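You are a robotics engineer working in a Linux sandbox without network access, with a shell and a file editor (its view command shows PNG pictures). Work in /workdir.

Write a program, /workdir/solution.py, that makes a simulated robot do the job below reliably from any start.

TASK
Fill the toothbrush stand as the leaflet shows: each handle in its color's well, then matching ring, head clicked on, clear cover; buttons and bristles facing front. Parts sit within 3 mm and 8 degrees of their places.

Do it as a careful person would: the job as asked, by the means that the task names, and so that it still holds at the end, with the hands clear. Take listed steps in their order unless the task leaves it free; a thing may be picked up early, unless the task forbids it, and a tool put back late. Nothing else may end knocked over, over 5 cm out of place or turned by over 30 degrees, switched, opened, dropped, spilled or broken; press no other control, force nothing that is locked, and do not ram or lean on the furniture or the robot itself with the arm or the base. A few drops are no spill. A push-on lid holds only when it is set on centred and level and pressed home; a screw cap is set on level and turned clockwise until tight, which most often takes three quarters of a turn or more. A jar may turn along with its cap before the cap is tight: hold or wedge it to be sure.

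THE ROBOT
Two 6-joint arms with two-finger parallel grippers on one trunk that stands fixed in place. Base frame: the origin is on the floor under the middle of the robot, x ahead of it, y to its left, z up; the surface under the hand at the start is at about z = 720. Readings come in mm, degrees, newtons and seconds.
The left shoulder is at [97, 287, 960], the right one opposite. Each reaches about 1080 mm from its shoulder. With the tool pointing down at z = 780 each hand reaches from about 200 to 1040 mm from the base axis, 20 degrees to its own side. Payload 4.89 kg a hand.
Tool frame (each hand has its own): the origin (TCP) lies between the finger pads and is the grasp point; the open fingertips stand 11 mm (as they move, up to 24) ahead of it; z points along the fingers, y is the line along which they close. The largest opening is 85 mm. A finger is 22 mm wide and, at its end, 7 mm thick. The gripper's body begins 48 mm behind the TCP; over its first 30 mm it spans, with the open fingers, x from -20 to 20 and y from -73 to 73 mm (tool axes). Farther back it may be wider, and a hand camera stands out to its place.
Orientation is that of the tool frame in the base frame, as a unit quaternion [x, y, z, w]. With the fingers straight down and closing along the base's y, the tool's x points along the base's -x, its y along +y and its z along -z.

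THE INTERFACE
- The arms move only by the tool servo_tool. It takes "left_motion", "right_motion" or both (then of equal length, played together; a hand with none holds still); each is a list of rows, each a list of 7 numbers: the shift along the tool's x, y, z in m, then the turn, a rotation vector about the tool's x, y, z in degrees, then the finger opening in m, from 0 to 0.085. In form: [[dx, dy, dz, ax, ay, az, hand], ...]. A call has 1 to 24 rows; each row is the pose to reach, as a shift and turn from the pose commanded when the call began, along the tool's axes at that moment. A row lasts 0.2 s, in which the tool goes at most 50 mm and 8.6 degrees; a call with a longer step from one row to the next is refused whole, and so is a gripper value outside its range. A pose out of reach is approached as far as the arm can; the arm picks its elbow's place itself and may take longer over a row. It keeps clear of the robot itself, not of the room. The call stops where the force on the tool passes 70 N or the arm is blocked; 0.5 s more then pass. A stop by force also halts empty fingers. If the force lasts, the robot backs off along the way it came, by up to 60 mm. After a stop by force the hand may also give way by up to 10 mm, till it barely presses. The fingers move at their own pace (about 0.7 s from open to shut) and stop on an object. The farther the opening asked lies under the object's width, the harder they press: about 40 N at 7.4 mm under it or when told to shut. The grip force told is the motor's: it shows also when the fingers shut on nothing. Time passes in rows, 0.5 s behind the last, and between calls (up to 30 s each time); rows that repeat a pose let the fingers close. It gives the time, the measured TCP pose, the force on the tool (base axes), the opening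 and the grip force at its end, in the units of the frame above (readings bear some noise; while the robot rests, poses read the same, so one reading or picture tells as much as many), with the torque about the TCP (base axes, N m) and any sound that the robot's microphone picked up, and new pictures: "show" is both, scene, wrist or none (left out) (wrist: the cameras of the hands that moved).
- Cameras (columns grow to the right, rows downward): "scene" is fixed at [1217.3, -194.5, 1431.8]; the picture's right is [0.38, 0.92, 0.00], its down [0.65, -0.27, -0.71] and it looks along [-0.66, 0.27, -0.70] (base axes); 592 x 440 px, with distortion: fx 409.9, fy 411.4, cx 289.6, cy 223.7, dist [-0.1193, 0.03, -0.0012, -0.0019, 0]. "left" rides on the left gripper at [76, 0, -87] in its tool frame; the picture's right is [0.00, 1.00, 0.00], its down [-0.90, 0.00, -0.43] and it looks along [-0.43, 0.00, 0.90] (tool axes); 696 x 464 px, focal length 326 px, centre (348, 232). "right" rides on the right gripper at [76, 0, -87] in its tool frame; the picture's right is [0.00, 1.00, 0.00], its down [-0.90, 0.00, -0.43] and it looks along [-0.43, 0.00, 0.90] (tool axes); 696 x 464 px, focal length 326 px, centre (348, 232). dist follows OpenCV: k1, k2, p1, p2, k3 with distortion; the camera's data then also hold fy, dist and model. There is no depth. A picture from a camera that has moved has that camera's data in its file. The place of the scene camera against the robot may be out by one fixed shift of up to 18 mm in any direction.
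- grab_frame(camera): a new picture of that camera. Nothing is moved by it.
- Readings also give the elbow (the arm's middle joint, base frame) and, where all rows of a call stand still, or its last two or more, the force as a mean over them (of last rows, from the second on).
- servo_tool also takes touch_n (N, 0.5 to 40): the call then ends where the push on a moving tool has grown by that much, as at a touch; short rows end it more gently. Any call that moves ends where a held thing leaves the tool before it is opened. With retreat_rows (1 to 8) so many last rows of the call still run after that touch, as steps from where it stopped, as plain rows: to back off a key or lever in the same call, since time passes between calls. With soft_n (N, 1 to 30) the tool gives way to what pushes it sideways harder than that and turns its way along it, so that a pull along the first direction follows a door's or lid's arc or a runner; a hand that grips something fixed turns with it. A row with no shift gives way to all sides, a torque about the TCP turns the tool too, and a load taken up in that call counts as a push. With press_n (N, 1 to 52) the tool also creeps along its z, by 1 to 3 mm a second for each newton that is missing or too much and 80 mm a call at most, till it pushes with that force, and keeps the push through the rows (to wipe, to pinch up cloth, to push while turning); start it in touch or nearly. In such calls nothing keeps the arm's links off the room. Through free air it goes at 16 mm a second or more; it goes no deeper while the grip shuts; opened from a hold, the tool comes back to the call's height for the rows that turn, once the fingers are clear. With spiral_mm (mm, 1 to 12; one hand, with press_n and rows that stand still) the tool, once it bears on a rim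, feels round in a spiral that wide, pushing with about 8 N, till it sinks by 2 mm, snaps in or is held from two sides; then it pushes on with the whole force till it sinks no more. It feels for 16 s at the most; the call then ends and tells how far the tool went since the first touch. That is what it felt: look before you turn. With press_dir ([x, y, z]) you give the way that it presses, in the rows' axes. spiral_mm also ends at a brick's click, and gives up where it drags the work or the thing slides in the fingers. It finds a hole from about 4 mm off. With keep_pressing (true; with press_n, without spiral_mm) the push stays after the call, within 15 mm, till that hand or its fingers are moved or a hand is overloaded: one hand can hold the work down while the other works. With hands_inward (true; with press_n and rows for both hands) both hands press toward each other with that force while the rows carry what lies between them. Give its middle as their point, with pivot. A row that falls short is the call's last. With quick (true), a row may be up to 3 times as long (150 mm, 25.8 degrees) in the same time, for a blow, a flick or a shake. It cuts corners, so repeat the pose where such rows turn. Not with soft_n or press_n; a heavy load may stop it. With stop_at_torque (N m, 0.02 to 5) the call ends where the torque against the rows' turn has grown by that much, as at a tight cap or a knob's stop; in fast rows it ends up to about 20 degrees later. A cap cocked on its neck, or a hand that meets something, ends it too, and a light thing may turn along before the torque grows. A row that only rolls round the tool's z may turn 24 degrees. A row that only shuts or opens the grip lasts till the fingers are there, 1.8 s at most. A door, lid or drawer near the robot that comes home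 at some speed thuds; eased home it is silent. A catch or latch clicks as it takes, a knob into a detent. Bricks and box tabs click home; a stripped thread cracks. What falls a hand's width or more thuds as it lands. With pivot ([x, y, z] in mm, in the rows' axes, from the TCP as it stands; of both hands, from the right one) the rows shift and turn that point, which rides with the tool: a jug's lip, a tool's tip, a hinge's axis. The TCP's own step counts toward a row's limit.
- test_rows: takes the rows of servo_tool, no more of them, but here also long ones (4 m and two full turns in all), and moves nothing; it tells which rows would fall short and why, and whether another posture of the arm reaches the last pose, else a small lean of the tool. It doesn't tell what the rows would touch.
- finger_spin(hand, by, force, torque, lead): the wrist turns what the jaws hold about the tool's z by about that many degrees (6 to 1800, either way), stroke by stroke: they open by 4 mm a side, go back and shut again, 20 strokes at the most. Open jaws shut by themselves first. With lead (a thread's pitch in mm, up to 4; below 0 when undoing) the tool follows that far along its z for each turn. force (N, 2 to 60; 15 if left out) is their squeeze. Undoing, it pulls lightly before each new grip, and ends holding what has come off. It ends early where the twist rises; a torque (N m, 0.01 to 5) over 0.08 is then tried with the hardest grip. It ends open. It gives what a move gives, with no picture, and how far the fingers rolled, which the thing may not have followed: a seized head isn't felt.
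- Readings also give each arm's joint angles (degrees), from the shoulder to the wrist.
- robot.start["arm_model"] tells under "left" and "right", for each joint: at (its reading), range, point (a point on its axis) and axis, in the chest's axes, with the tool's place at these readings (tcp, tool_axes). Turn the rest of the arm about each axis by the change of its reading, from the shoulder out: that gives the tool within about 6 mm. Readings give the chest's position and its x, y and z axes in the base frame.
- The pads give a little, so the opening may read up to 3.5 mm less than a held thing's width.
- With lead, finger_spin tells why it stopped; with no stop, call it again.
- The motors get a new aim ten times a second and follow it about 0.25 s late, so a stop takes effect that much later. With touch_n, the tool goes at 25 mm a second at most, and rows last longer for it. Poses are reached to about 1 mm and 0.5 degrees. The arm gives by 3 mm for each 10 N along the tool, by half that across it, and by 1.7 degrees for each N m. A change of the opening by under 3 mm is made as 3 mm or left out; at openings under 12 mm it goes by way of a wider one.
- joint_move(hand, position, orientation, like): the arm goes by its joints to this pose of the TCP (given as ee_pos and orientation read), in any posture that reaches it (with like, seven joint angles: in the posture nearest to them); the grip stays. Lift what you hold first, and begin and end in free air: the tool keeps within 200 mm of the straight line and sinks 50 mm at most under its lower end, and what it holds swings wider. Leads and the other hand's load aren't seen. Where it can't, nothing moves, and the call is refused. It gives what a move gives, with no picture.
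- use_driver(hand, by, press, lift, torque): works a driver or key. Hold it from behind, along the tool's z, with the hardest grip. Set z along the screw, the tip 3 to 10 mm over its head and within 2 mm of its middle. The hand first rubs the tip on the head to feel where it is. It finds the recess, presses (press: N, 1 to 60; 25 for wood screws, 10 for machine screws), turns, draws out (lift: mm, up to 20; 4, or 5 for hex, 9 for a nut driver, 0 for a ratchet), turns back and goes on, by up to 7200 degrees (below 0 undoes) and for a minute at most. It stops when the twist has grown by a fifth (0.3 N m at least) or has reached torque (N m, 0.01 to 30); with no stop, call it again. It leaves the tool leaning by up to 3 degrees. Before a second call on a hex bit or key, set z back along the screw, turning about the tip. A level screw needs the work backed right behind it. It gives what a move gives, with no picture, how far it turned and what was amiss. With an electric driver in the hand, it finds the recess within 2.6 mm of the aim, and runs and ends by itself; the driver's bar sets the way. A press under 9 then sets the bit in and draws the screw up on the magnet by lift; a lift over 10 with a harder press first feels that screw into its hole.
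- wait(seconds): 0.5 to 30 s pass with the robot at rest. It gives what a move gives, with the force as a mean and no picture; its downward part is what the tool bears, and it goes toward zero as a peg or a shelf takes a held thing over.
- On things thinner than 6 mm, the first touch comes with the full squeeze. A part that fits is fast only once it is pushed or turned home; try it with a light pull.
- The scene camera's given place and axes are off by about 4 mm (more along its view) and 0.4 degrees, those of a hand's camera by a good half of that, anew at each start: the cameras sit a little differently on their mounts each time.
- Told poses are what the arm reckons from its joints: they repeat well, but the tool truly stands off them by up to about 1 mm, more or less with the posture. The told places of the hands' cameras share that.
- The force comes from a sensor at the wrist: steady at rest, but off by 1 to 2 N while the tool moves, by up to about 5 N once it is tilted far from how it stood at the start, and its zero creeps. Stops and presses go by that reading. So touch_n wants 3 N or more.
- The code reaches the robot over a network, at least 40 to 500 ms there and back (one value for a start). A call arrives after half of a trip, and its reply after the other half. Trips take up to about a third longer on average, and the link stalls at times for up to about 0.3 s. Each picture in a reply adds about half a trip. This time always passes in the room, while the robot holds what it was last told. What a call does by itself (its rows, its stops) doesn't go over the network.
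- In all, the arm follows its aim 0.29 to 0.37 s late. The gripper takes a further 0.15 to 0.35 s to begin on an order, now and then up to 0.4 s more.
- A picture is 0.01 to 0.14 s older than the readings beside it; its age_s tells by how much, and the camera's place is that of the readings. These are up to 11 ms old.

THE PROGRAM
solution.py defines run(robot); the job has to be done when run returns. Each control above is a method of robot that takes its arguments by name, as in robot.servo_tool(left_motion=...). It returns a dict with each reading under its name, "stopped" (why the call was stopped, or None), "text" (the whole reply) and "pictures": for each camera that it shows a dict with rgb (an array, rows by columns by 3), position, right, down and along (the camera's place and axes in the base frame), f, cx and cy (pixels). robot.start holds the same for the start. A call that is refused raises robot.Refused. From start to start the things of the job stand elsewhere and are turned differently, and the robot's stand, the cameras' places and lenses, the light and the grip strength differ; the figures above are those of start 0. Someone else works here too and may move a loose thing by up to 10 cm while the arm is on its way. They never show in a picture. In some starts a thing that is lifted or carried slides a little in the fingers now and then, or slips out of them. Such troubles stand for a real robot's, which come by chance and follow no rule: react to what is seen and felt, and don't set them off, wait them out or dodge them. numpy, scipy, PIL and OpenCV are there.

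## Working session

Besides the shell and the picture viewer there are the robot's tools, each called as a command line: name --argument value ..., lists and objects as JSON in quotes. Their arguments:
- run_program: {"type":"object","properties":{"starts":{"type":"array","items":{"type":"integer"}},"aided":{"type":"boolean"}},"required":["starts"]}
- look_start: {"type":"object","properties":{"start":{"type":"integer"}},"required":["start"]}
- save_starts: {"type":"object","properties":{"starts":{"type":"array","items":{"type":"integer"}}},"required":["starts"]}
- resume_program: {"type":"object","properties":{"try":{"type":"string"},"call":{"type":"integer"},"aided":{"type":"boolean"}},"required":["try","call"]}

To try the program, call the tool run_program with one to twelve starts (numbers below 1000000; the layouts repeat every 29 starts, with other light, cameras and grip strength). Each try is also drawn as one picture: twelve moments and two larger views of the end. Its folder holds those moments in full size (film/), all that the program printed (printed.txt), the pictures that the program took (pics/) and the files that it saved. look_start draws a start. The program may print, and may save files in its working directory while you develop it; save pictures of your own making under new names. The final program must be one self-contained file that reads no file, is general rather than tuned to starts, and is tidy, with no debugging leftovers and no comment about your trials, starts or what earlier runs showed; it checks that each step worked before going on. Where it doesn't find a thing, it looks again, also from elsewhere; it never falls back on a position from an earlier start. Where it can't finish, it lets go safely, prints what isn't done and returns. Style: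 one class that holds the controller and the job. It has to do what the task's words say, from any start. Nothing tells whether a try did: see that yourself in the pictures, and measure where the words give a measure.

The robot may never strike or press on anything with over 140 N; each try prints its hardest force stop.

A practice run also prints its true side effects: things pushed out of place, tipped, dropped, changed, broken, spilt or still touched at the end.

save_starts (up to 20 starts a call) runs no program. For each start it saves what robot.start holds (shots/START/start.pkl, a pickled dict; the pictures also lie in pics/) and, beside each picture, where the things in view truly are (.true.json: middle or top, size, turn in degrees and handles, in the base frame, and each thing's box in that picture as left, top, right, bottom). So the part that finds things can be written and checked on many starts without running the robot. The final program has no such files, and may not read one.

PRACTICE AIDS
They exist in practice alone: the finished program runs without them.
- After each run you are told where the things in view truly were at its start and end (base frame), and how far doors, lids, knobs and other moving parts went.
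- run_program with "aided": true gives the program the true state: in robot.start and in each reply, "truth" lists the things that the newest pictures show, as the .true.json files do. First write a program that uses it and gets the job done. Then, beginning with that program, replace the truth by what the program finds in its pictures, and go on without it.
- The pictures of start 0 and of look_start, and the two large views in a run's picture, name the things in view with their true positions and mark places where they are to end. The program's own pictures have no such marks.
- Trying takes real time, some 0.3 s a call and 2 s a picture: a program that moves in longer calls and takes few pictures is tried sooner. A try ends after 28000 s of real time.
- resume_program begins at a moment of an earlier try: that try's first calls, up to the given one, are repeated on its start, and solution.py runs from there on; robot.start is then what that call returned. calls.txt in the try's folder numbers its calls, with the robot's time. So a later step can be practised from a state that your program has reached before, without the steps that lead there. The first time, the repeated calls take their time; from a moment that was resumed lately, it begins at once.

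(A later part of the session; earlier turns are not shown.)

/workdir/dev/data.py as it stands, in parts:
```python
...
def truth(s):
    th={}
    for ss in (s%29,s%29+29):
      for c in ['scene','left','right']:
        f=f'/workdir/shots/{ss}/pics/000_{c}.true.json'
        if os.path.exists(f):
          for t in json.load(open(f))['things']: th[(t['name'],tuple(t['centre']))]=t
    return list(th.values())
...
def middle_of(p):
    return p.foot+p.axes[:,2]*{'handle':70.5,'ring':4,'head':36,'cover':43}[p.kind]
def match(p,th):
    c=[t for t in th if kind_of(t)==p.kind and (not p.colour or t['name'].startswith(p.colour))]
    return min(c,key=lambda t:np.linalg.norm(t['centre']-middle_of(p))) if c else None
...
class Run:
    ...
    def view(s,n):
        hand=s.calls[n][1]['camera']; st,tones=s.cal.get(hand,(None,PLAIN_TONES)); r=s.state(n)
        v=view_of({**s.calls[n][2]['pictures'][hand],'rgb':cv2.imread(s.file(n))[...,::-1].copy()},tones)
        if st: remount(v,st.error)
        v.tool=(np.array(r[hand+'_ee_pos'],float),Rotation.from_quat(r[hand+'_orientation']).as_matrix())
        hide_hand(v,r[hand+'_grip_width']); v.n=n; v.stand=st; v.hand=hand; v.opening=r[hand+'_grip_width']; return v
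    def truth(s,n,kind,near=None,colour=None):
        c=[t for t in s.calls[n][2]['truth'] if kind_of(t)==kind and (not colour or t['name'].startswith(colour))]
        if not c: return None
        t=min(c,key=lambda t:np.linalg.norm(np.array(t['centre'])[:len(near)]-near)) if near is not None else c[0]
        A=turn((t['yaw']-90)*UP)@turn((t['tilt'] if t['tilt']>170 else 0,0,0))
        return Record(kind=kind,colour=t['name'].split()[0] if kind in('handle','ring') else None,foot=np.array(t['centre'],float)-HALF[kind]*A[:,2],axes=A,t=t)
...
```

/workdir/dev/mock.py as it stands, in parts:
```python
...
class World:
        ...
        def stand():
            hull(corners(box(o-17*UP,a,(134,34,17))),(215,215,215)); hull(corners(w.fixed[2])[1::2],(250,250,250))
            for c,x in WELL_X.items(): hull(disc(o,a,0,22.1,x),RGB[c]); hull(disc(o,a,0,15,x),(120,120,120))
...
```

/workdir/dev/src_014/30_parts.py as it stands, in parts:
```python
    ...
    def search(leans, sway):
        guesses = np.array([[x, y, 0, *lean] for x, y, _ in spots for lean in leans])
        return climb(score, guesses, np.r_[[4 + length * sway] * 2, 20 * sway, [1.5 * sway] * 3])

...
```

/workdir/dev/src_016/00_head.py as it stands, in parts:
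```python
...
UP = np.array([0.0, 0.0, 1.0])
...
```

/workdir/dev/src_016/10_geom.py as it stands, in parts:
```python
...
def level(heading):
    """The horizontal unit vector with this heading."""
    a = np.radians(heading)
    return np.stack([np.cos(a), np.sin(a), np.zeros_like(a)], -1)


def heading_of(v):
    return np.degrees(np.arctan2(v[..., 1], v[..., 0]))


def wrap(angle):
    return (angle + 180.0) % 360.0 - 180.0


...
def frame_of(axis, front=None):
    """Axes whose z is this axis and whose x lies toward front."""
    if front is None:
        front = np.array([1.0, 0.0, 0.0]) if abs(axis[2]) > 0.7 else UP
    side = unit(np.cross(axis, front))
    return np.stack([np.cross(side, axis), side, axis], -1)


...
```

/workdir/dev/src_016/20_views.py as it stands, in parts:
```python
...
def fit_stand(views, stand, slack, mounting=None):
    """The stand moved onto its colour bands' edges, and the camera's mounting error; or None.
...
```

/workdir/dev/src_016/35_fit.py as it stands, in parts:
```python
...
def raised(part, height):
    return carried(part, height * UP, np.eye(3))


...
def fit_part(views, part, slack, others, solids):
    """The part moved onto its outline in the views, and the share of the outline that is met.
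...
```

```bash
cd /workdir && cat dev/mock.py; cat mk.sh ml.sh lg.sh; ls runs | tail -8
```

```text
"""Kinematic stand-in with flat-shaded pictures: python mock.py LAYOUT [slip=N,N] [slide=N] [move=N] [seed=N] [pics]"""
import sys,os
from data import *
args=dict(a.split('=') if '=' in a else (a,1) for a in sys.argv[2:]); S=int(sys.argv[1])
rng=np.random.default_rng(int(args.get('seed',0)))
ints=lambda k:[int(x) for x in str(args.get(k,'')).split(',') if x]
RGB=dict(pink=(230,110,160),blue=(60,100,220),yellow=(225,200,60),green=(70,170,90))
LEAF={0:(-56,143,2),3:(-62,154,-15),5:(-80,150,-2),10:(8,173,5),12:(-46,170,8),14:(28,135,-1),18:(87,145,-3),19:(64,155,-3),20:(-35,122,1),21:(-32,149,-7),25:(-86,154,10),26:(-51,149,15)}
class Refused(Exception): pass
class World:
    Refused=Refused
    def __init__(w):
        w.stand=true_stand(S); w.parts=[]; w.fixed=board_solids(w.stand); w.notes=set(); w.takes=0; w.calls=0; w.shots=0
        for t in truth(S):
            k=kind_of(t)
            if k not in BODIES or any(p.kind==k and np.linalg.norm(middle_of(p)-t['centre'])<6 for p in w.parts): continue
            c=np.array(t['centre'],float); A=turn((t['yaw']-90)*UP)
            if t['tilt']>3:
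                h=t['yaw']+(-90. if 'flip' in args else 90.)
                if k=='ring' and t['tilt']<170:
                    near=min(w.fixed[3:],key=lambda s:np.linalg.norm((s.middle-c)[:2])); d=c-near.middle
                    h=heading_of(d) if np.linalg.norm(d[:2])<30 else heading_of(-w.stand.axes[:,1])
                A=frame_of(level(h)*np.sin(np.radians(t['tilt']))+UP*np.cos(np.radians(t['tilt'])))
            w.parts.append(Record(kind=k,colour=t['name'].split()[0] if k in NAMED else None,foot=c-HALF[k]*A[:,2],axes=A))
        for c in set(COLOURS)-{p.colour for p in w.parts if p.kind=='ring'}:
            w.parts.append(Record(kind='ring',colour=c,foot=w.stand.origin+w.stand.axes@(-100,-170,MAT),axes=np.eye(3)))
        while sum(p.kind=='cover' for p in w.parts)<4:
            w.parts.append(Record(kind='cover',colour=None,foot=w.stand.origin+w.stand.axes@(-330,-76-30*len(w.parts)%90,TABLE+13.25),axes=frame_of(-w.stand.axes[:,0])))
        lx,ly,lh=LEAF.get(S%29,(0,165,0.)); a=w.stand.axes@np.column_stack([level(lh),.5*level(lh+90.)+.866*UP]); a=np.column_stack([a,np.cross(*a.T)])
        w.leaflet=box(w.stand.origin+w.stand.axes@(lx,ly,TABLE)+a[:,1]*152,a,(210,152,1))
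        s=pickle.load(open(f'/workdir/shots/{S}/start.pkl','rb')); w.t=0
        w.h={n:Record(name=n,p=np.array(s[n+'_ee_pos'],float),A=Rotation.from_quat(s[n+'_orientation']).as_matrix(),w=85.,F=0.,held=None,rel=None,inward=INWARD[n],base=np.add(s['chest position'],s['arm_model'][n]['point'][0])) for n in ('left','right')}
        w.start=s
    def note(w,t):
        if t not in w.notes: w.notes.add(t); print(f'  [{w.calls}]',t,flush=True)
    def reply(w,**k):
        r=dict(t=w.t,stopped=None,pictures={},**{})
        for n,h in w.h.items(): r.update({n+'_ee_pos':h.p.round(1).tolist(),n+'_orientation':Rotation.from_matrix(h.A).as_quat().tolist(),n+'_grip_width':h.w,n+'_contact_force':[0,0,h.F],n+'_finger_force':0})
        r['truth']=[dict(name=f'{p.colour or ""} {p.kind}',centre=middle_of(p).round(1),yaw=round(wrap(heading_of(p.axes[:,0])+90)),tilt=round(tilt_of(p))) for p in w.parts]
        w.calls+=1
        if w.calls>int(args.get('stop',1500)): raise RuntimeError('stop')
        return {**r,**k}
    def well(w,p,r=3):
        for c,x in WELL_X.items():
            o=w.stand.origin+w.stand.axes@(x,0,WELL_FLOOR)
            if np.linalg.norm((o-p.foot)[:2])<r and tilt_of(p)<15: return o
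    def floor_gap(w,p):
        o=w.well(p,3.5 if p.kind=='ring' else 2.2)
        if o is not None: return p.foot[2]-o[2]-KINDS[p.kind].seat-(12 if p.kind=='head' and not hasattr(p,'home') else 0)
        o=w.well(p,12)
        if o is not None: return p.foot[2]-o[2]-dict(handle=28,ring=123,head=141,cover=123)[p.kind]
        return float(height_over(w.stand,p.kind,p.foot+p.axes[:,2]*BODIES[p.kind][0]/2,p.axes[:,2]))
    def place(w,h):
        if h.held: q=carried(h.rel,h.p,h.A); h.held.foot,h.held.axes=q.foot,q.axes
    def fall(w,p):
        L,R=BODIES[p.kind]
        for k in range(200):
            m=p.foot*(1,1,0)+rng.normal(size=3)*(30+k,30+k,0); ax=level(rng.uniform(0,360)) if p.kind!='ring' else UP*rng.choice([-1,1])
            m[2]=0; m[2]=-height_over(w.stand,p.kind,m,ax)+(1.3 if p.kind=='head' else 0)
            pts=m+np.linspace(-L/2,L/2+26*(p.kind=='handle'),7)[:,None]*ax
            if least_gap(pts[:,None],np.array([R+3.]),w.fixed[2:]+[w.leaflet]+solids_of(*[q for q in w.parts if q is not p]),5).min()>0 and np.ptp(support_under(w.stand,pts))==0: break
        p.foot,p.axes=m-ax*L/2,frame_of(ax)@turn((rng.uniform(0,360) if p.kind!='head' else rng.choice([0,90,-90]))*UP)
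        w.note(f'{p.kind} lies at {m.round()} heading {heading_of(ax):.0f} front up {p.axes[2,0]:.1f}')
    def servo_tool(w,left_motion=None,right_motion=None,touch_n=None,press_n=None,spiral_mm=None,press_dir=None):
        h=w.h['left' if left_motion else 'right']; rows=np.array(left_motion or right_motion); assert 1<=len(rows)<=24
        prev=np.zeros(7)
        for r in rows:
            if np.linalg.norm(r[:3]-prev[:3])>.05 or np.linalg.norm(turn_between(turn(prev[3:6]),turn(r[3:6])))>8.6: raise Refused('step')
            prev=r
        p0,A0,out=h.p.copy(),h.A.copy(),{}; w.t+=.2*len(rows)+.7; op=rows[0,6]*1000
        if h.held and op>h.w+2:
            p,h.held=h.held,None; g=w.floor_gap(p); o=w.well(p,5); h.F=0
            if g>10: w.note(f'DROP {p.kind} {g:.0f}'); w.fall(p)
            else:
                if o is not None: p.foot=np.r_[o[:2],p.foot[2]]; p.axes=frame_of(UP,p.axes[:,0]); g=w.floor_gap(p)
                p.foot=p.foot-g*UP
        if not h.held:
            h.w=op
            for p in w.parts:
                if op<KINDS[p.kind].width:
                    pts=(p.foot+np.linspace(1,BODIES[p.kind][0]-1,30)[:,None]*p.axes[:,2]-h.p)@h.A
                    ins=(abs(pts[:,0])<11)&(abs(pts[:,1])<12)&(pts[:,2]>-10)&(pts[:,2]<fingertip(KINDS[p.kind].width)+3)
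                    if ins.any():
                        h.held=p; h.w=KINDS[p.kind].width; h.rel=carried(p,-h.p@h.A,h.A.T); h.rel.foot[1]-=pts[ins,1].mean(); w.takes+=1; h.gone=0
        if spiral_mm and h.held:
            o=w.well(h.held,spiral_mm); w.note(f'spiral {w.calls}')
            if o is not None: h.p[:2]+=(o-h.held.foot)[:2]; w.place(h); h.p[2]-=w.floor_gap(h.held); w.place(h); h.F=8
            return w.reply()
        for k,(a,b) in enumerate(zip(np.vstack([np.zeros(7),rows]),rows)):
            n=int(np.linalg.norm(b[:3]-a[:3])*1000/(0.5 if touch_n else 12))+1
            for s in np.arange(1,n+1)/n:
                r=a+(b-a)*s; last=h.p; h.p,h.A=p0+A0@r[:3]*1000,A0@turn(r[3:6]); w.place(h)
                if h.held:
                    h.gone+=np.linalg.norm(h.p-last)
                    if w.takes in ints('slip') and h.gone>130: w.note(f'slip {w.takes}'); p,h.held=h.held,None; w.fall(p); h.w=op; return w.reply(stopped='left the tool')
                    if w.takes in ints('slide') and h.gone>130>h.gone-np.linalg.norm(h.p-last):
                        h.rel.foot=h.rel.foot+rng.normal(size=3)*(2,0,2); h.rel.axes=turn((0,rng.normal()*3,0))@h.rel.axes; w.note(f'slide {w.takes}')
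                    g=w.floor_gap(h.held) if h.gone>10 else 1
                else:
                    tips=h.p+np.array(list(product((-11,11),(-h.w/2,h.w/2),[fingertip(h.w)])))@h.A.T
                    g=(tips[:,2]-np.where(support_under(w.stand,tips)==w.stand.origin[2]+WELL_FLOOR,w.stand.origin[2],support_under(w.stand,tips))).min()
                if g<-.05 and h.p[2]<last[2]:
                    h.p=h.p-g*UP; w.place(h)
                    if touch_n: h.F=1.; return w.reply(stopped='touch')
                    h.F-=g*3.3
                    if h.held and h.held.kind=='head' and h.F>22 and not hasattr(h.held,'home') and w.well(h.held) is not None:
                        h.held.home=1; h.p=h.p-12*UP; w.place(h); return w.reply(heard='snap')
                    if h.F>70: w.note('FORCE STOP'); h.F=0; return w.reply(stopped='force')
                    if abs(rows[:,:3]).max()<.01: return w.reply()
                elif h.p[2]>last[2]+.01:
                    d=min(h.F/3.3,h.p[2]-last[2]); h.F-=3.3*d; h.p=h.p-d*UP; w.place(h)
                    if d>0 and abs(rows[:,:3]).max()<.03: return w.reply()
            j=arm_joints(h.base,h.inward,h.p[None],h.A[None])
            if not in_range(j)[0]: w.note(f'out of range {h.name} {j[0].round(-1)}')
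            if h.held and h.gone>40:
                pts=h.held.foot+np.linspace(4,BODIES[h.held.kind][0]-4,8)[:,None]*h.held.axes[:,2]
                for q in w.parts:
                    if q is not h.held and w.well(h.held,8) is None and least_gap(pts[:,None],np.array([BODIES[h.held.kind][1]]),solids_of(q),3).min()<-1: w.note(f'HELD HITS {q.kind} {q.foot.round()}')
            balls=hand_balls(h.w); c=(h.p+balls[:,:3]@h.A.T)[None]
            for q in w.parts+[None]:
                if q is not h.held or q is None:
                    gap=least_gap(c,balls[:,3],solids_of(q) if q else w.fixed[3:]+[w.leaflet],3)[0]
                    if gap<-0.5: w.note(f'HAND HITS {q and q.kind} {q and q.foot.round()} {gap:.0f}')
        return w.reply()
    def grab_frame(w,camera):
        h=w.h[camera]; w.shots+=1
        if w.shots in ints('move'):
            p=min((p for p in w.parts if w.well(p) is None and p is not h.held),key=lambda p:np.linalg.norm((p.foot-h.p)[:2])); keep=p.axes; w.fall(p)
            p.axes=keep; p.foot=p.foot-w.floor_gap(p)*UP
        A=h.A@Rotation.from_matrix(CAMAX).as_matrix(); pos=h.p+h.A@CAMERA_PLACE
        v=Record(position=pos,axes=A,focal=np.array([652.,652]),centre=np.array([695.5,463.5]),dist=None); img=np.full((928,1392,3),(170,125,90),np.uint8)
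        def hull(pts,col,alpha=1):
            pts=np.asarray(pts); d=(pts-pos)@A[:,2]
            if d.max()<15: return
            if d.min()<15:
                f,b=pts[d>=15],pts[d<15]; s=((d[d>=15][:,None]-15)/(d[d>=15][:,None]-d[d<15][None]))[...,None]; pts=np.vstack([f,(f[:,None]+s*(b[None]-f[:,None])).reshape(-1,3)])
            px=np.int32(cv2.convexHull(np.float32(project(v,pts)))*8)
            if alpha==1: cv2.fillConvexPoly(img,px,col,shift=3)
            else: o=img.copy(); cv2.fillConvexPoly(o,px,col,shift=3); img[:]=cv2.addWeighted(o,alpha,img,1-alpha,0)
        C=level(np.arange(0,360,10.)); disc=lambda o,a,z,r,x=0:o+(r*C+(x,0,z))@a.T
        tube=lambda o,a,z0,z1,r:np.vstack([disc(o,a,z0,r),disc(o,a,z1,r)])
        corners=lambda b:b.middle+(np.array(list(product((-1,1),repeat=3)))*b.half)@b.axes.T
        hull(corners(w.fixed[1])[1::2],(90,90,90)); hull(corners(w.leaflet),(215,210,205)); o,a=w.stand.origin,w.stand.axes
        jobs=[]
        def stand():
            hull(corners(box(o-17*UP,a,(134,34,17))),(215,215,215)); hull(corners(w.fixed[2])[1::2],(250,250,250))
            for c,x in WELL_X.items(): hull(disc(o,a,0,22.1,x),RGB[c]); hull(disc(o,a,0,15,x),(120,120,120))
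        def draw(p):
            f,x=p.foot,p.axes; top=(pos-f)@x[:,2]>0
            if p.kind=='handle':
                z0=max(0,o[2]-f[2]) if w.well(p,5) is not None else 0
                ends=lambda:(hull(tube(f,x,115,123,5.5),(240,240,240)),hull(tube(f,x,123,141,2),(130,130,130)))
                if not top: ends()
                hull(tube(f,x,z0,115,13.4),RGB[p.colour])
                out=level(np.linspace(-31,31,21))@x.T; out=out[np.einsum('ij,ij->i',unit(pos-f-70*x[:,2]-13.5*out),out)>0]
                if len(out)>1: hull(np.vstack([f+13.5*out+z*x[:,2] for z in (43,102)]),(225,220,215))
                if top: ends()
            if p.kind=='ring':
                hull(np.vstack([disc(f,x,z,r-.1) for z,r,_ in PROFILES['ring'][0]]),RGB[p.colour]); hull(disc(f,x,8*top,5.7 if top else 6.2),(240,240,240) if w.well(p) is not None else tuple(int(c*.4) for c in RGB[p.colour]))
            if p.kind=='head':
                for pr in PROFILES['head']: hull(np.vstack([disc(f,x,z,r,s) for z,r,s in pr]),(235,235,235))
                for (b,fr,hf,lo,hi),col in sorted(zip(BRUSH,((235,235,235),(30,140,170))),key=lambda e:e[0][0]*((pos-f)@x[:,0])):
                    ov=hf*C[:,[2,0,1]]+np.where(C[:,1:2]>0,hi-hf,lo+hf)*UP; hull(f+np.vstack([ov+(b,0,0),ov+(fr,0,0)])@x.T,col)
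            if p.kind=='cover':
                hull(np.vstack([disc(f,x,z,r) for z,r,_ in PROFILES['cover'][0]]),(165,195,215),.85)
                if ((disc(f,x,1.5,12)-pos)@A[:,2]).min()>15: cv2.polylines(img,[np.int32(project(v,disc(f,x,1.5,12))*8)],True,(225,240,255),3,shift=3)
        for s in w.fixed[3:]: hull(tube(s.middle,s.axes,-s.half[2]+10*(s.half[0]>15),s.half[2],s.half[0]),(200,150,90))
        stand()
        for p in sorted(w.parts,key=lambda p:-np.linalg.norm((p.foot+p.axes[:,2]*BODIES[p.kind][0]/2-pos)[:2]).round(-1)+.001*p.foot[2]+.2*(p.kind=='cover')): draw(p)
        for b in hand_balls(h.w):
            if b[2]>-90: c=h.p+h.A@b[:3]; cv2.circle(img,tuple(np.int32(project(v,c)).tolist()),int(min(300,abs(652*b[3]/((c-pos)@A[:,2])))),(35,35,35),-1)
        rgb=np.uint8(np.clip(cv2.GaussianBlur(cv2.resize(img,(696,464),interpolation=cv2.INTER_AREA),(0,0),.5)+rng.normal(size=(464,696,3))*1.5,0,255))
        if 'pics' in args: cv2.imwrite(f'pic_{w.calls+1}.png',rgb[...,::-1])
        return w.reply(pictures={camera:dict(rgb=rgb,position=pos,right=A[:,0],down=A[:,1],along=A[:,2],f=326.,cx=348.,cy=232.)})
d=f'/tmp/mock/{S}'; os.makedirs(d,exist_ok=True); os.chdir(d); w=World(); t0=time.time()
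ns={}; exec(compile(open('/workdir/dev/lib.py').read()+open('/workdir/dev/tail_log.py').read(),'solution.py','exec'),ns)
print('== layout',S,args,flush=True); ns['run'](w)
job=ns['_J'].job; job.robot=None; pickle.dump(vars(job),open('job.pkl','wb'))
bad=[f'{p.kind} {p.foot.round()} T{tilt_of(p):.0f}' for p in w.parts if w.well(p) is None or abs(w.floor_gap(p))>1 or p.kind=='head' and not hasattr(p,'home') or p.kind in FRONTED and angle_between(p.axes[:,0],-w.stand.axes[:,1])>6]
print('==',S,'OK' if not bad else bad,f'calls {w.calls} shots {w.shots} takes {w.takes} t {w.t:.0f} real {time.time()-t0:.0f}')
#!/bin/bash
# mk.sh "3" "10 flip" ... : mock runs, two at a time
cd /workdir/dev; export OMP_NUM_THREADS=1 OPENBLAS_NUM_THREADS=1
printf '%s\n' "$@" | xargs -P2 -I{} sh -c 'timeout 500 python mock.py {} 2>&1 | tail -n 14 | cut -c1-200'
#!/bin/bash
# ml.sh LAYOUT from to : short mock log
awk -v a=${2:-0} -v b=${3:-99999} '($1+0>=a && $1+0<=b)' /tmp/mock/$1/log.txt | sed -E 's/ \[[0-9.]+s\]$//; s/ +/ /g; s/\.0([],])/\1/g' | grep -v -E 'set_fingers|bodies_near|fill ->|fit_stand|bore_rev' | cut -c1-165
#!/bin/bash
# lg.sh run from to : short log
awk -v a=${2:-0} -v b=${3:-99999} '{n=($1 ~ /^[0-9]+$/)?$1+0:n} (n>=a && n<=b)' runs/$1*/log.txt | sed -E 's/stopped in row ([0-9]+) \([a-z]+ hand\): the force on the tool changed.*got/touch r\1/; s/stopped in row.*held thing left.*measured one/LEFT/; s/ \[[0-9.]+s\]$//; s/ +/ /g; s/\.0([],]| T)/\1/g; s/ \(\) -> (None)?/ /; s/\(\(v[0-9]+( v[0-9]+)*\)\) -> //; s/TRUE \[[^]]*\] //; s/ nominal <[^>]*>//; s/ None at/ at/; s/trueTrue //; s/ goal .*//; s/ at \[[^]]*\]//' | grep -v -E 'set_fingers|park|put True|take True|fill ->|fit_stand|touch r' | cut -c1-${W:-130}
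013_start0
014_start0
015_start10
015_start3
016_start10
016_start11
016_start25
016_start3
```

```bash
cd /workdir && W=150 ./lg.sh 016_start3 60 175 | head -120
```

```text
 65 survey 
 <pink handle 879.8,-30.8,801.9 y-29.1 T0.0@-101> y-30 T0 d[-0.2 1.2 -1.1]
 <blue handle 480.6,-31.7,801.9 y37.3 T0.0@80> y40 T0 d[ 0.6 0.3 -1.1]
 <yellow handle 955,-30.6,801.8 y61.4 T0.0@-93> y60 T0 d[-0. 1.4 -1.2]
 <green handle 405.3,-31.5,801.9 y-56.8 T0.0@73> y-55 T0 d[ 0.3 0.5 -1.1]
 < cover 446.7,-159.8,774.4 y90 T0.0@74> y20 T0 d[ 0.7 0.2 -0.6]
 < cover 955.4,-172.8,774.3 y90 T0.0@-154> y29 T0 d[ 0.4 1.2 -0.7]
 < cover 374.6,-180.5,774.4 y90 T0.0@-81> y150 T0 d[ 0.6 0.5 -0.6]
 < cover 802.9,29.9,774.4 y90 T0.0@-110> y-98 T0 d[-0.1 0.9 -0.6]
 < head 590.5,-136.4,767.5 y24.9 T0.0@-68> y25 T0 d[ 0.5 0.6 -0.5]
 < head 770.2,-136,767.5 y55.8 T0.0@88> y55 T0 d[ 0.2 1. -0.5]
 < head 710.3,-136.3,767.5 y10.6 T0.0@-111> y10 T0 d[ 0.3 1.7 -0.5]
 < head 650.4,-136.1,767.6 y-40.3 T0.0@-63> y-40 T0 d[ 0.4 0.9 -0.4]
 <pink ring 549.2,-250.3,725.6 y95.8 T23.2@-38> y79 T0 d[1.2 0.7 1.6]
 <blue ring 875.6,-217.4,735.5 y90 T0.0@-26> y-26 T0 d[ 0.6 0.6 -0.5]
 <yellow ring 484.6,-261.7,726.2 y84.6 T19.7@36> y-148 T180 d[1.6 1.3 2.2]
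 <green ring 815.4,-186.2,735.5 y90 T0.0@-156> y0 T0 d[ 0.4 0.8 -0.5]
 65 > fill (handle pink) t=149
 70 best_fit (<pink handle 880.5,-31.4,802.1 y-29.7 T0.0@144> 0.72) y-30 T0 d[ 0.5 0.6 -0.9] 
 70 plan_for <plan right c8 pos[ 1.36 -0. 111.36] tilt8 cam-0 to pink>
 73 fit_part (<pink handle 880,-32,802.1 y-29.7 T0.0@148> 0.96) y-30 T0 d[ 0. -0. -0.9]
 84 fit_part (<pink handle 587.9,-36.3,862.7 y-0.2 T0.8@158> 0.55) y-2 T1 d[-0.1 1.7 20.7]
 84 aim  y-2 T1 d[-0. 1.1 19.3]
 88 lower  h=21.7 F[2.6 3.2 2.7] grip 26.9 37.6
 90 fit_part (<pink handle 585.8,-44.2,858.6 y0.2 T0.7@32> 0.43) y-2 T3 d[-0.2 -1.2 20.6]
 90 aim  y-2 T3 d[ 0.6 -1.2 21.1]
 98 lower  h=20.4 F[3. 3. 3.7] grip 26.9 38.0
 100 fit_part (<pink handle 583.1,-46.2,859.0 y-0.3 T1.0@19> 0.47) y-4 T3 d[ 0.1 -1.2 19. ]
 100 aim  y-4 T3 d[-0.2 -0.9 19.8]
 101 lower  h=44.6 F[-0.5 -0.3 -0.8] grip 26.9 37.9
 102 put False
 104 fit_part (<pink handle 544.8,-186.4,839.2 y-75.1 T0.3@105> 0.62) y-79 T1 d[-0.2 1.6 18.2]
 104 aim  y-79 T1 d[ 0.4 0.3 18.3]
 110 lower  h=19.3 F[0.3 0.2 0.7] grip 26.9 38.2
 112 fit_part (<pink handle 544.3,-188.4,838.7 y-75.3 T0.5@52> 0.61) y-79 T0 d[ 0.3 1.6 18.7]
 112 aim  y-79 T0 d[ 0.7 1.7 18.8]
 118 lower  h=18.9 F[ 0.3 -0.2 0.9] grip 26.9 37.7
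 120 fit_part (<pink handle 544.8,-186.9,838.6 y-75.1 T0.4@-3> 0.60) y-79 T1 d[ 0.8 1.1 17.6]
 120 aim  y-79 T1 d[ 1. 1.3 17.7]
 126 lower  h=19.0 F[-0.2 0. 1.2] grip 26.9 37.8
 127 put False
 129 fit_part (<pink handle 680.8,-186.8,838.8 y-75.1 T0.5@103> 0.59) y-79 T0 d[-0.2 1.2 17.8]
 129 aim  y-79 T0 d[ 0.1 1.1 17.9]
 135 lower  h=18.8 F[-0.3 1.1 1.7] grip 26.9 37.7
 137 fit_part (<pink handle 679.9,-187.1,838.4 y-75.2 T0.5@36> 0.59) y-79 T1 d[ 0.9 0.9 18.4]
 137 aim  y-79 T1 d[ 1.1 1.2 18.4]
 143 lower  h=18.7 F[-0.1 0. 1. ] grip 26.9 37.9
 145 fit_part (<pink handle 679.9,-187.2,838.3 y-75.2 T0.5@-16> 0.60) y-79 T1 d[-0.1 0.8 17.3]
 145 aim  y-79 T1 d[ 0. 1. 17.4]
 151 lower  h=18.7 F[-0.2 0.2 1.6] grip 26.9 38.1
 152 put False
 154 fit_part (<pink handle 620.5,-106.5,838.8 y-75.3 T0.1@132> 0.61) y-79 T1 d[-0.5 1.5 17.8]
 154 aim  y-79 T1 d[-0.1 1.2 17.8]
 160 lower  h=18.4 F[0.2 0.7 1.6] grip 26.9 37.9
 162 fit_part (<pink handle 619.9,-106.5,838.6 y-75.4 T0.3@-33> 0.56) y-80 T1 d[-0.1 1.5 17.6]
 162 aim  y-80 T1 d[ 0.3 1.6 17.7]
 168 lower  h=18.4 F[-0.2 0.3 1.2] grip 26.9 38.3
 170 fit_part (<pink handle 620.2,-107,838.4 y-75 T0.1@19> 0.62) y-79 T1 d[-0.8 1. 17.4]
 170 aim  y-79 T1 d[-0.6 1. 17.5]
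 172 lower  h=18.2 F[ 0. -0.3 1.1] grip 26.9 37.8
 173 put False
 175 fit_part (<pink handle 890.8,-165.3,839.2 y-74.9 T0.2@30> 0.61) y-79 T2 d[-1.2 0.7 17.2]
 175 aim  y-79 T2 d[-1.1 1.1 17.3]
```

```bash
cd /workdir && cat > dev/t_held.py <<'EOF'
from data import *
import re
def aims(name):
    R=Run(name); out=[]
    for line in open(R.d+'/log.txt'):
        m=re.match(r'\s*(\d+)\s+aim .*nominal <(\w*) (\w+) ([-\d.]+),([-\d.]+),([-\d.]+) y([-\d.]+) T([-\d.]+)@([-\d.]+)>',line)
        if m:
            n,col,kind=int(m[1]),m[2] or None,m[3]; mid=np.array([float(m[i]) for i in (4,5,6)]); yaw,t,h=float(m[7]),float(m[8]),float(m[9])
            ax=level(h)*np.sin(np.radians(t))+UP*np.cos(np.radians(t)); A=frame_of(ax,level(yaw-90))
            out.append((R,n,Record(kind=kind,colour=col,foot=mid-ax*{'handle':70.5,'ring':4,'head':36,'cover':43}[kind],axes=A)))
    return out
if __name__=='__main__':
  kinds=sys.argv[1].split(',')
  for name in sys.argv[2:]:
    last=-99
    for R,n,p in aims(name):
        if p.kind not in kinds or n-last<24: continue
        last=n; v=R.view(n); t=R.truth(n,p.kind,middle_of(p),p.colour)
        fits=[fit_part([v],raised(p,-d),(0.6,2,1.0,3),[],[]) for d in range(0,31,5)]
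        b=max(fits,key=lambda f:f[1])
        print(name[4:],n,p.kind,'true slide %.1f'%(middle_of(p)-t.t['centre'])[2],'T',t.t['tilt'],' '.join('%.0f:%.2f'%((p.foot-f.foot)[2],s) for f,s in fits),'d',(middle_of(b[0])-t.t['centre']).round(1),'yaw %.0f'%wrap(heading_of(b[0].axes[:,0])+90-t.t['yaw']))
EOF
cd dev && python t_held.py handle 016_start3 016_start25 016_start10 014_start0 | cut -c1-170
```

```text
start3 84 handle true slide 19.3 T 1 -3:0.59 11:0.65 14:0.71 20:0.77 21:0.76 21:0.78 31:0.67 d [ 0.4  1.6 -1.8] yaw 0
start3 112 handle true slide 18.8 T 0 8:0.82 11:0.84 13:0.86 19:0.95 19:0.95 19:0.95 34:0.68 d [-0.2  1.  -0.1] yaw -0
start3 137 handle true slide 18.4 T 1 8:0.83 11:0.84 13:0.86 18:0.94 19:0.95 19:0.95 33:0.69 d [ 0.7  0.4 -0.2] yaw -0
start3 162 handle true slide 17.7 T 1 8:0.77 10:0.81 18:0.90 18:0.91 18:0.92 19:0.92 33:0.64 d [ 0.2  1.1 -0.6] yaw -0
start3 186 handle true slide 17.3 T 2 8:0.83 10:0.85 17:0.93 17:0.93 18:0.93 18:0.93 32:0.69 d [-0.6  0.6  0.1] yaw -0
start3 213 handle true slide -0.1 T 1 -1:0.61 -0:0.59 14:0.52 15:0.49 16:0.54 18:0.40 30:0.17 d [-0.9 -0.5  0.8] yaw 3
start3 239 handle true slide 19.4 T 1 3:0.45 7:0.48 11:0.50 19:0.65 20:0.66 21:0.66 21:0.67 d [ 0.9  1.8 -2.1] yaw 1
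start3 265 handle true slide 17.2 T 0 3:0.65 7:0.66 14:0.79 15:0.79 16:0.80 17:0.80 32:0.55 d [-0.9  0.4  1.4] yaw 0
start3 310 handle true slide -0.1 T 0 1:0.59 2:0.59 8:0.43 17:0.44 18:0.44 19:0.44 26:0.26 d [ 0.3  0.9 -1.1] yaw -0
start3 362 handle true slide -1.5 T 0 1:0.98 3:0.98 4:0.98 6:0.98 7:0.98 9:0.98 11:0.98 d [ 0.4 -1.4 -2.8] yaw 1
start3 393 handle true slide -0.7 T 1 0:0.73 0:0.75 11:0.61 17:0.64 18:0.64 22:0.38 30:0.31 d [ 0.2  0.3 -1. ] yaw -0
start25 71 handle true slide -1.2 T 0 0:0.82 0:0.83 6:0.69 17:0.71 18:0.66 19:0.67 35:0.33 d [-0.4 -0.5 -1.7] yaw -0
start25 101 handle true slide -2.0 T 0 -0:0.73 -0:0.74 7:0.61 17:0.62 18:0.65 19:0.64 34:0.27 d [-0.6 -0.4 -2. ] yaw -0
start25 130 handle true slide 19.0 T 1 -0:0.36 6:0.35 11:0.43 19:0.59 21:0.56 22:0.56 23:0.55 d [-0.9 -1.4 -0.1] yaw 1
start25 161 handle true slide 15.6 T 3 1:0.59 4:0.62 13:0.80 14:0.80 15:0.80 16:0.80 30:0.38 d [-3.4 -0.3  0.2] yaw 0
start25 186 handle true slide 10.4 T 1 7:0.77 8:0.77 9:0.77 9:0.78 19:0.60 25:0.56 26:0.54 d [-3.  -1.1  0.9] yaw 0
start25 340 handle true slide -2.3 T 1 -0:0.81 0:0.82 6:0.68 17:0.63 18:0.61 19:0.60 30:0.34 d [-0.7 -0.6 -2.4] yaw -1
start10 86 handle true slide -0.7 T 0 0:0.79 0:0.80 13:0.69 14:0.69 14:0.69 25:0.47 30:0.41 d [ 0.6  1.  -1.1] yaw 0
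start10 112 handle true slide -1.2 T 1 -2:0.51 1:0.47 8:0.28 19:0.25 20:0.26 24:0.28 32:0.20 d [-0.2  0.3  0.8] yaw 0
start10 149 handle true slide -1.4 T 1 -0:0.52 2:0.49 5:0.37 14:0.00 19:0.00 24:0.00 29:0.00 d [-0.  -0.7 -1.1] yaw 5
start10 175 handle true slide -2.4 T 1 -0:0.47 1:0.47 8:0.30 19:0.26 20:0.27 22:0.26 32:0.18 d [ 0.2 -0.8 -2.1] yaw 2
start10 206 handle true slide -1.3 T 0 1:0.59 1:0.58 7:0.43 17:0.43 18:0.43 19:0.40 23:0.28 d [ 1.2  0.3 -2.1] yaw 1
start0 84 handle true slide -1.0 T 0 0:0.83 1:0.84 9:0.68 18:0.69 18:0.69 19:0.67 20:0.66 d [ 0.3  0.5 -1.6] yaw -1
start0 113 handle true slide -1.3 T 0 -0:0.47 1:0.49 7:0.31 18:0.28 20:0.26 22:0.24 35:0.17 d [ 0.7  0.1 -2. ] yaw -0
start0 142 handle true slide -1.4 T 0 -1:0.49 1:0.51 9:0.22 13:0.16 18:0.19 28:0.24 31:0.27 d [ 0.1 -0.9 -1.9] yaw 2
start0 198 handle true slide -0.8 T 0 -0:0.57 0:0.57 7:0.44 16:0.41 17:0.43 24:0.30 33:0.21 d [-0.2  0.1 -0.6] yaw -1
```

```bash
cd /workdir/dev && python t_held.py cover,head,ring 016_start3 016_start10 014_start0 | cut -c1-170
```

```text
start3 423 ring true slide 1.4 T 4 1:0.93 1:0.90 2:0.88 20:0.00 21:0.00 22:0.00 24:0.00 d [-0.1  1.   0.6] yaw 12
start3 455 ring true slide -0.3 T 0 -0:0.97 0:0.97 1:0.97 19:0.00 21:0.00 22:0.00 24:0.00 d [-0.6  0.8  0.2] yaw 117
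start3 524 ring true slide -1.6 T 90 0:0.85 3:0.87 10:0.00 14:0.00 19:0.00 25:0.00 30:0.00 d [ 3.2  8.2 -4.6] yaw 90
start3 575 ring true slide 0.1 T 0 -1:0.97 0:0.97 1:0.97 19:0.00 20:0.00 22:0.00 23:0.00 d [-0.6  0.2  0.6] yaw 89
start3 604 head true slide -0.3 T 0 -0:0.17 5:0.00 14:0.00 17:0.31 18:0.44 24:0.44 26:0.50 d [ -0.7   0.6 -26.8] yaw -4
start3 647 head true slide 0.0 T 1 1:0.38 5:0.33 14:0.43 15:0.46 19:0.40 24:0.34 32:0.34 d [ -0.7   0.1 -15.5] yaw 5
start3 684 head true slide 0.2 T 0 -1:0.31 1:0.00 12:0.00 16:0.00 20:0.00 23:0.27 34:0.00 d [ 1. -0.  1.] yaw -2
start3 723 head true slide 0.1 T 1 1:0.51 3:0.49 10:0.34 16:0.52 19:0.38 25:0.39 29:0.34 d [ -1.    1.9 -15.5] yaw 6
start3 762 cover true slide -0.1 T 1 -0:0.76 0:0.79 11:0.26 16:0.31 19:0.33 23:0.32 27:0.26 d [ 0.1  0.7 -0.2] yaw 71
start3 792 cover true slide 0.0 T 1 -0:0.73 0:0.76 10:0.30 14:0.30 20:0.29 27:0.27 28:0.26 d [ 0.1  0.8 -0.3] yaw -174
start3 820 cover true slide -0.7 T 0 -0:0.82 0:0.78 9:0.33 14:0.31 17:0.33 20:0.27 26:0.28 d [ 0.   0.1 -0.5] yaw 61
start3 850 cover true slide -0.8 T 0 0:0.70 1:0.71 13:0.29 14:0.31 15:0.28 24:0.24 32:0.27 d [ 1.2  0.3 -1.7] yaw -60
start10 237 ring true slide 0.5 T 0 1:0.85 1:0.85 11:0.00 15:0.00 20:0.00 25:0.00 32:0.00 d [-0.4 -0.3 -0.2] yaw 86
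start10 304 ring true slide -0.3 T 0 0:0.97 1:0.97 13:0.00 14:0.00 15:0.00 24:0.00 25:0.00 d [ 0.3  0.8 -0.5] yaw 95
start10 412 ring true slide 0.2 T 0 0:0.97 1:0.97 2:0.97 20:0.00 21:0.00 23:0.00 24:0.00 d [-0.5  0.9  0. ] yaw 90
start10 439 ring true slide -0.4 T 15 -1:0.86 -1:0.92 16:0.00 17:0.00 18:0.00 19:0.00 25:0.00 d [0.2 1.1 0.2] yaw 24
start10 470 head true slide -0.9 T 1 0:0.21 2:0.19 9:0.35 16:0.36 16:0.23 23:0.31 33:0.40 d [  0.5  -0.4 -34.3] yaw -4
start10 505 head true slide -0.5 T 0 -1:0.51 6:0.00 12:0.21 15:0.26 19:0.40 26:0.32 33:0.41 d [ 1.7 -0.1  0.5] yaw 0
start10 546 head true slide -0.1 T 1 -1:0.00 4:0.00 10:0.26 16:0.00 18:0.00 23:0.33 33:0.31 d [ -0.5  -0.5 -23.5] yaw -5
start10 586 head true slide -0.7 T 0 -0:0.00 4:0.00 11:0.20 16:0.40 18:0.41 27:0.27 29:0.28 d [ -1.3   1.1 -18.3] yaw 6
start10 625 cover true slide -1.2 T 0 0:0.86 1:0.86 7:0.51 14:0.46 18:0.43 24:0.44 27:0.45 d [-0.2  0.7 -1.7] yaw 49
start10 656 cover true slide -1.1 T 90 3:0.95 4:0.93 10:0.59 14:0.52 19:0.40 25:0.20 30:0.16 d [ 1.1 -0.  -2.1] yaw 90
start10 683 cover true slide 0.3 T 0 -4:0.54 2:0.33 9:0.38 11:0.34 13:0.39 24:0.23 30:0.17 d [0.7 0.7 4. ] yaw -3
start10 736 cover true slide -1.6 T 90 -1:0.80 6:0.90 6:0.86 15:0.14 20:0.19 25:0.12 30:0.07 d [ 1.   0.2 -6.2] yaw -90
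start10 772 cover true slide -1.4 T 0 -1:0.74 -1:0.75 14:0.47 15:0.44 20:0.41 26:0.43 27:0.42 d [ 0.9  0.3 -0.6] yaw 0
start10 803 cover true slide -1.0 T 0 1:0.67 1:0.68 9:0.47 14:0.42 18:0.40 27:0.40 27:0.37 d [ 0.4 -0.7 -1.7] yaw 35
start0 225 ring true slide -0.8 T 0 -0:0.97 0:0.97 1:0.97 18:0.00 21:0.00 22:0.00 24:0.00 d [-0.2  0.4 -1.2] yaw 173
start0 256 ring true slide -1.4 T 0 -0:0.95 0:0.95 13:0.00 14:0.00 15:0.00 26:0.00 27:0.00 d [-0.5  1.2 -1.4] yaw -86
start0 286 ring true slide -0.7 T 0 0:0.97 1:0.97 2:0.97 20:0.00 21:0.00 23:0.00 25:0.00 d [-0.   0.8 -0.9] yaw 167
start0 316 ring true slide -0.5 T 0 0:0.97 1:0.97 2:0.97 20:0.00 22:0.00 24:0.00 25:0.00 d [-0.   0.6 -0.8] yaw 90
start0 348 head true slide -1.3 T 0 1:0.34 3:0.26 12:0.16 16:0.19 18:0.31 27:0.26 30:0.33 d [ 2.5  1.2 -2.6] yaw -0
start0 386 head true slide -1.0 T 1 -1:0.28 3:0.15 13:0.35 16:0.40 18:0.32 24:0.28 30:0.22 d [ -1.6  -0.3 -17. ] yaw -4
start0 422 head true slide -1.5 T 1 0:0.39 3:0.32 12:0.00 16:0.17 17:0.17 27:0.23 28:0.24 d [ 1.3  1.8 -1.6] yaw 0
start0 462 head true slide -1.0 T 0 0:0.42 5:0.34 13:0.33 14:0.21 17:0.18 27:0.37 28:0.40 d [ 1.2 -0.9 -1.5] yaw 0
start0 503 cover true slide -0.8 T 1 -1:0.92 0:0.91 7:0.50 10:0.42 19:0.38 23:0.41 26:0.39 d [-0.5  0.9 -0.3] yaw -84
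start0 564 cover true slide 0.3 T 0 -0:0.81 -0:0.82 10:0.42 18:0.44 19:0.43 23:0.42 30:0.36 d [0.9 0.7 0.3] yaw 31
start0 595 cover true slide 0.1 T 1 1:0.91 1:0.91 10:0.50 15:0.47 18:0.50 21:0.50 25:0.48 d [ 0.4  1.8 -0.8] yaw 60
```

```bash
cd /workdir && python - <<'EOF'
import sys; sys.path.insert(0,'dev')
from data import *
for name in ['014_start0','016_start3','016_start10','016_start25']:
    R=Run(name); sp=[n for n,c in enumerate(R.calls) if c[1].get('spiral_mm')]
    print(name,'spirals',sp)
    kind=None; row=[]
    for line in open(R.d+'/log.txt'):
        m=re.search(r'> fill \((\w+) (\w+)',line)
        if m: 
            if row: print('   ',kind,' '.join(row))
            kind=m[1]+' '+m[2]; row=[]
        m=re.match(r'\s*(\d+)\s+lower .*h=([-\d.]+)',line)
        if m and len(row)<9: row.append(f'{m[1]}:{m[2]}')
        m=re.match(r'\s*(\d+)\s+best_fit .*<\w* (handle|head) [\d.,-]+ y([-\d.]+) .*TRUE \[.*\] y([-\d]+)',line)
        if m and len(row)<14: row.append(f'(y{m[3]}/{m[4]})')
    print('   ',kind,' '.join(row))
EOF
```

```text
014_start0 spirals []
    cover green 
016_start3 spirals [87, 97, 430]
    handle pink (y-29.7/-30) 88:21.7 98:20.4 101:44.6 110:19.3 118:18.9 126:19.0 135:18.8 143:18.7 (y-80.0/-80) (y0.5/1) (y-39.3/-40) (y0.2/0)
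    handle blue (y39.6/40) 338:-0.1 (y1.7/2)
    handle yellow (y60.9/60) 364:-0.7 (y0.4/0)
    handle green (y-61.3/-55) (y-56.5/-55) 399:0.4 (y3.3/3)
    ring pink 431:0.1
    ring blue 461:0.5
    ring yellow 527:1.5 551:6.0
    ring green 579:0.8
    head pink (y26.9/25) 610:12.9 (y0.4/0)
    head blue (y-40.6/-40) 651:12.3 (y-6.4/-6)
    head yellow (y11.0/10) 690:12.5 (y6.4/6)
    head green (y54.8/55) 729:12.0 (y-5.0/-6)
    cover pink 768:0.0
    cover blue 798:0.3
    cover yellow 826:0.2
    cover green 856:-0.1
016_start10 spirals [690, 700]
    handle pink (y-30.0/-30) 92:0.0 (y-0.9/0)
    handle blue (y39.1/40) 118:-0.5 (y-0.2/0)
    handle yellow (y58.4/60) (y64.9/60) 155:-0.4 (y-5.0/-5) 181:-1.3 (y-0.3/0)
    handle green (y-54.5/-55) 212:-0.6 (y-0.7/-1)
    ring pink 243:0.9
    ring blue 310:0.6
    ring green 415:0.5
    ring yellow 445:2.9
    head pink (y26.6/25) 476:11.7 (y1.7/2)
    head blue (y-40.6/-40) 511:12.4 (y-7.9/-7)
    head yellow (y11.0/10) 552:11.9 (y6.0/6)
    head green (y54.4/55) 592:11.3 (y-7.3/-6)
    cover pink 631:-0.1
    cover blue 662:-1.2 691:2.7 700:1.9
    cover yellow 742:-0.1 778:0.5
    cover green 807:-0.4
016_start25 spirals [137, 147, 157, 752]
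    handle pink (y15.0/15) 77:-0.4 (y45.1/45)
    handle blue (y84.7/85) 107:-0.6 (y45.2/45)
    handle yellow (y104.7/105) 138:19.8 148:19.1 158:18.1 167:18.2 175:17.6 183:12.2 192:11.6 200:11.4 (y-44.5/-108) (y-25.6/-108) (y178.3/-108) (y-81.9/-108) (y163.6/-108)
    handle green (y-9.5/-10) 342:-0.5 (y44.5/44)
    handle yellow (y160.9/-108) (y-173.7/-108) (y179.1/-108) (y124.0/-108) (y-46.1/-108)
    ring pink 465:0.4
    ring blue 493:0.3
    ring green 523:0.4
    head pink (y70.5/70) 554:11.3 (y49.4/49)
    head blue (y5.1/5) 592:11.2 (y40.0/41)
    head green (y98.9/100) 630:10.3 (y51.9/51)
    cover pink 666:-0.7
    cover blue 693:-0.9
    cover green 724:-0.9 752:0.4
```

```bash
cd /workdir/dev && cat > t_track.py <<'EOF'
from t_held import *
for name in sys.argv[1:]:
    row=[]; last=-99
    for R,n,p in aims(name):
        if n-last<24: continue
        last=n; v=R.view(n)
        if not v.stand: continue
        new=fit_stand([v],v.stand,(10,10,0,3))
        t=[t for t in R.calls[n][2]['truth'] if 'stand' in t['name'] or 'board' in t['name']]
        row.append(f'{n}{p.kind[0]}:'+('None' if not new else '%.1f/%.1f'%(np.linalg.norm(new.origin-v.stand.origin),wrap(heading_of(new.axes[:,0])-heading_of(v.stand.axes[:,0])))))
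    print(name,' '.join(row))
EOF
python t_track.py 016_start3 016_start10 014_start0 016_start25
```

```text
016_start3 84h:5.5/-1.3 112h:0.2/0.0 137h:0.1/0.1 162h:0.2/0.1 186h:None 213h:0.4/0.1 239h:0.4/0.0 265h:0.6/-0.1 310h:0.3/0.0 362h:1.4/0.0 393h:0.4/0.0 423r:1.1/0.5 455r:0.5/0.0 524r:None 575r:0.3/-0.0 604h:0.3/-0.0 647h:0.1/0.0 684h:0.4/0.0 723h:0.2/0.0 762c:0.2/-0.0 792c:0.2/-0.0 820c:0.8/0.0 850c:0.2/-0.0
016_start10 86h:0.2/0.0 112h:0.2/0.0 149h:0.3/0.0 175h:0.0/-0.0 206h:0.3/0.0 237r:0.5/-0.1 304r:0.6/0.1 412r:0.7/-0.0 439r:0.9/0.0 470h:0.7/0.0 505h:0.3/0.0 546h:0.6/-0.0 586h:0.9/0.0 625c:0.7/0.0 656c:None 683c:2.4/0.2 736c:None 772c:None 803c:None
014_start0 84h:1.6/0.0 113h:0.6/0.0 142h:0.6/0.1 198h:1.6/0.0 225r:1.5/0.0 256r:0.5/-0.0 286r:0.6/-0.0 316r:1.8/0.0 348h:1.6/-0.0 386h:0.7/0.0 422h:0.6/0.0 462h:1.8/-0.0 503c:1.7/-0.1 564c:None 595c:0.7/0.1
016_start25 71h:4.0/0.1 101h:4.1/0.0 130h:4.0/0.0 161h:0.4/0.0 186h:None 340h:0.1/-0.0 459r:0.4/-0.1 488r:0.1/-0.1 517r:0.4/-0.0 548h:0.1/-0.0 586h:0.2/-0.0 624h:0.4/-0.0 660c:0.4/-0.1 690c:0.2/-0.0 718c:None 745c:None
```

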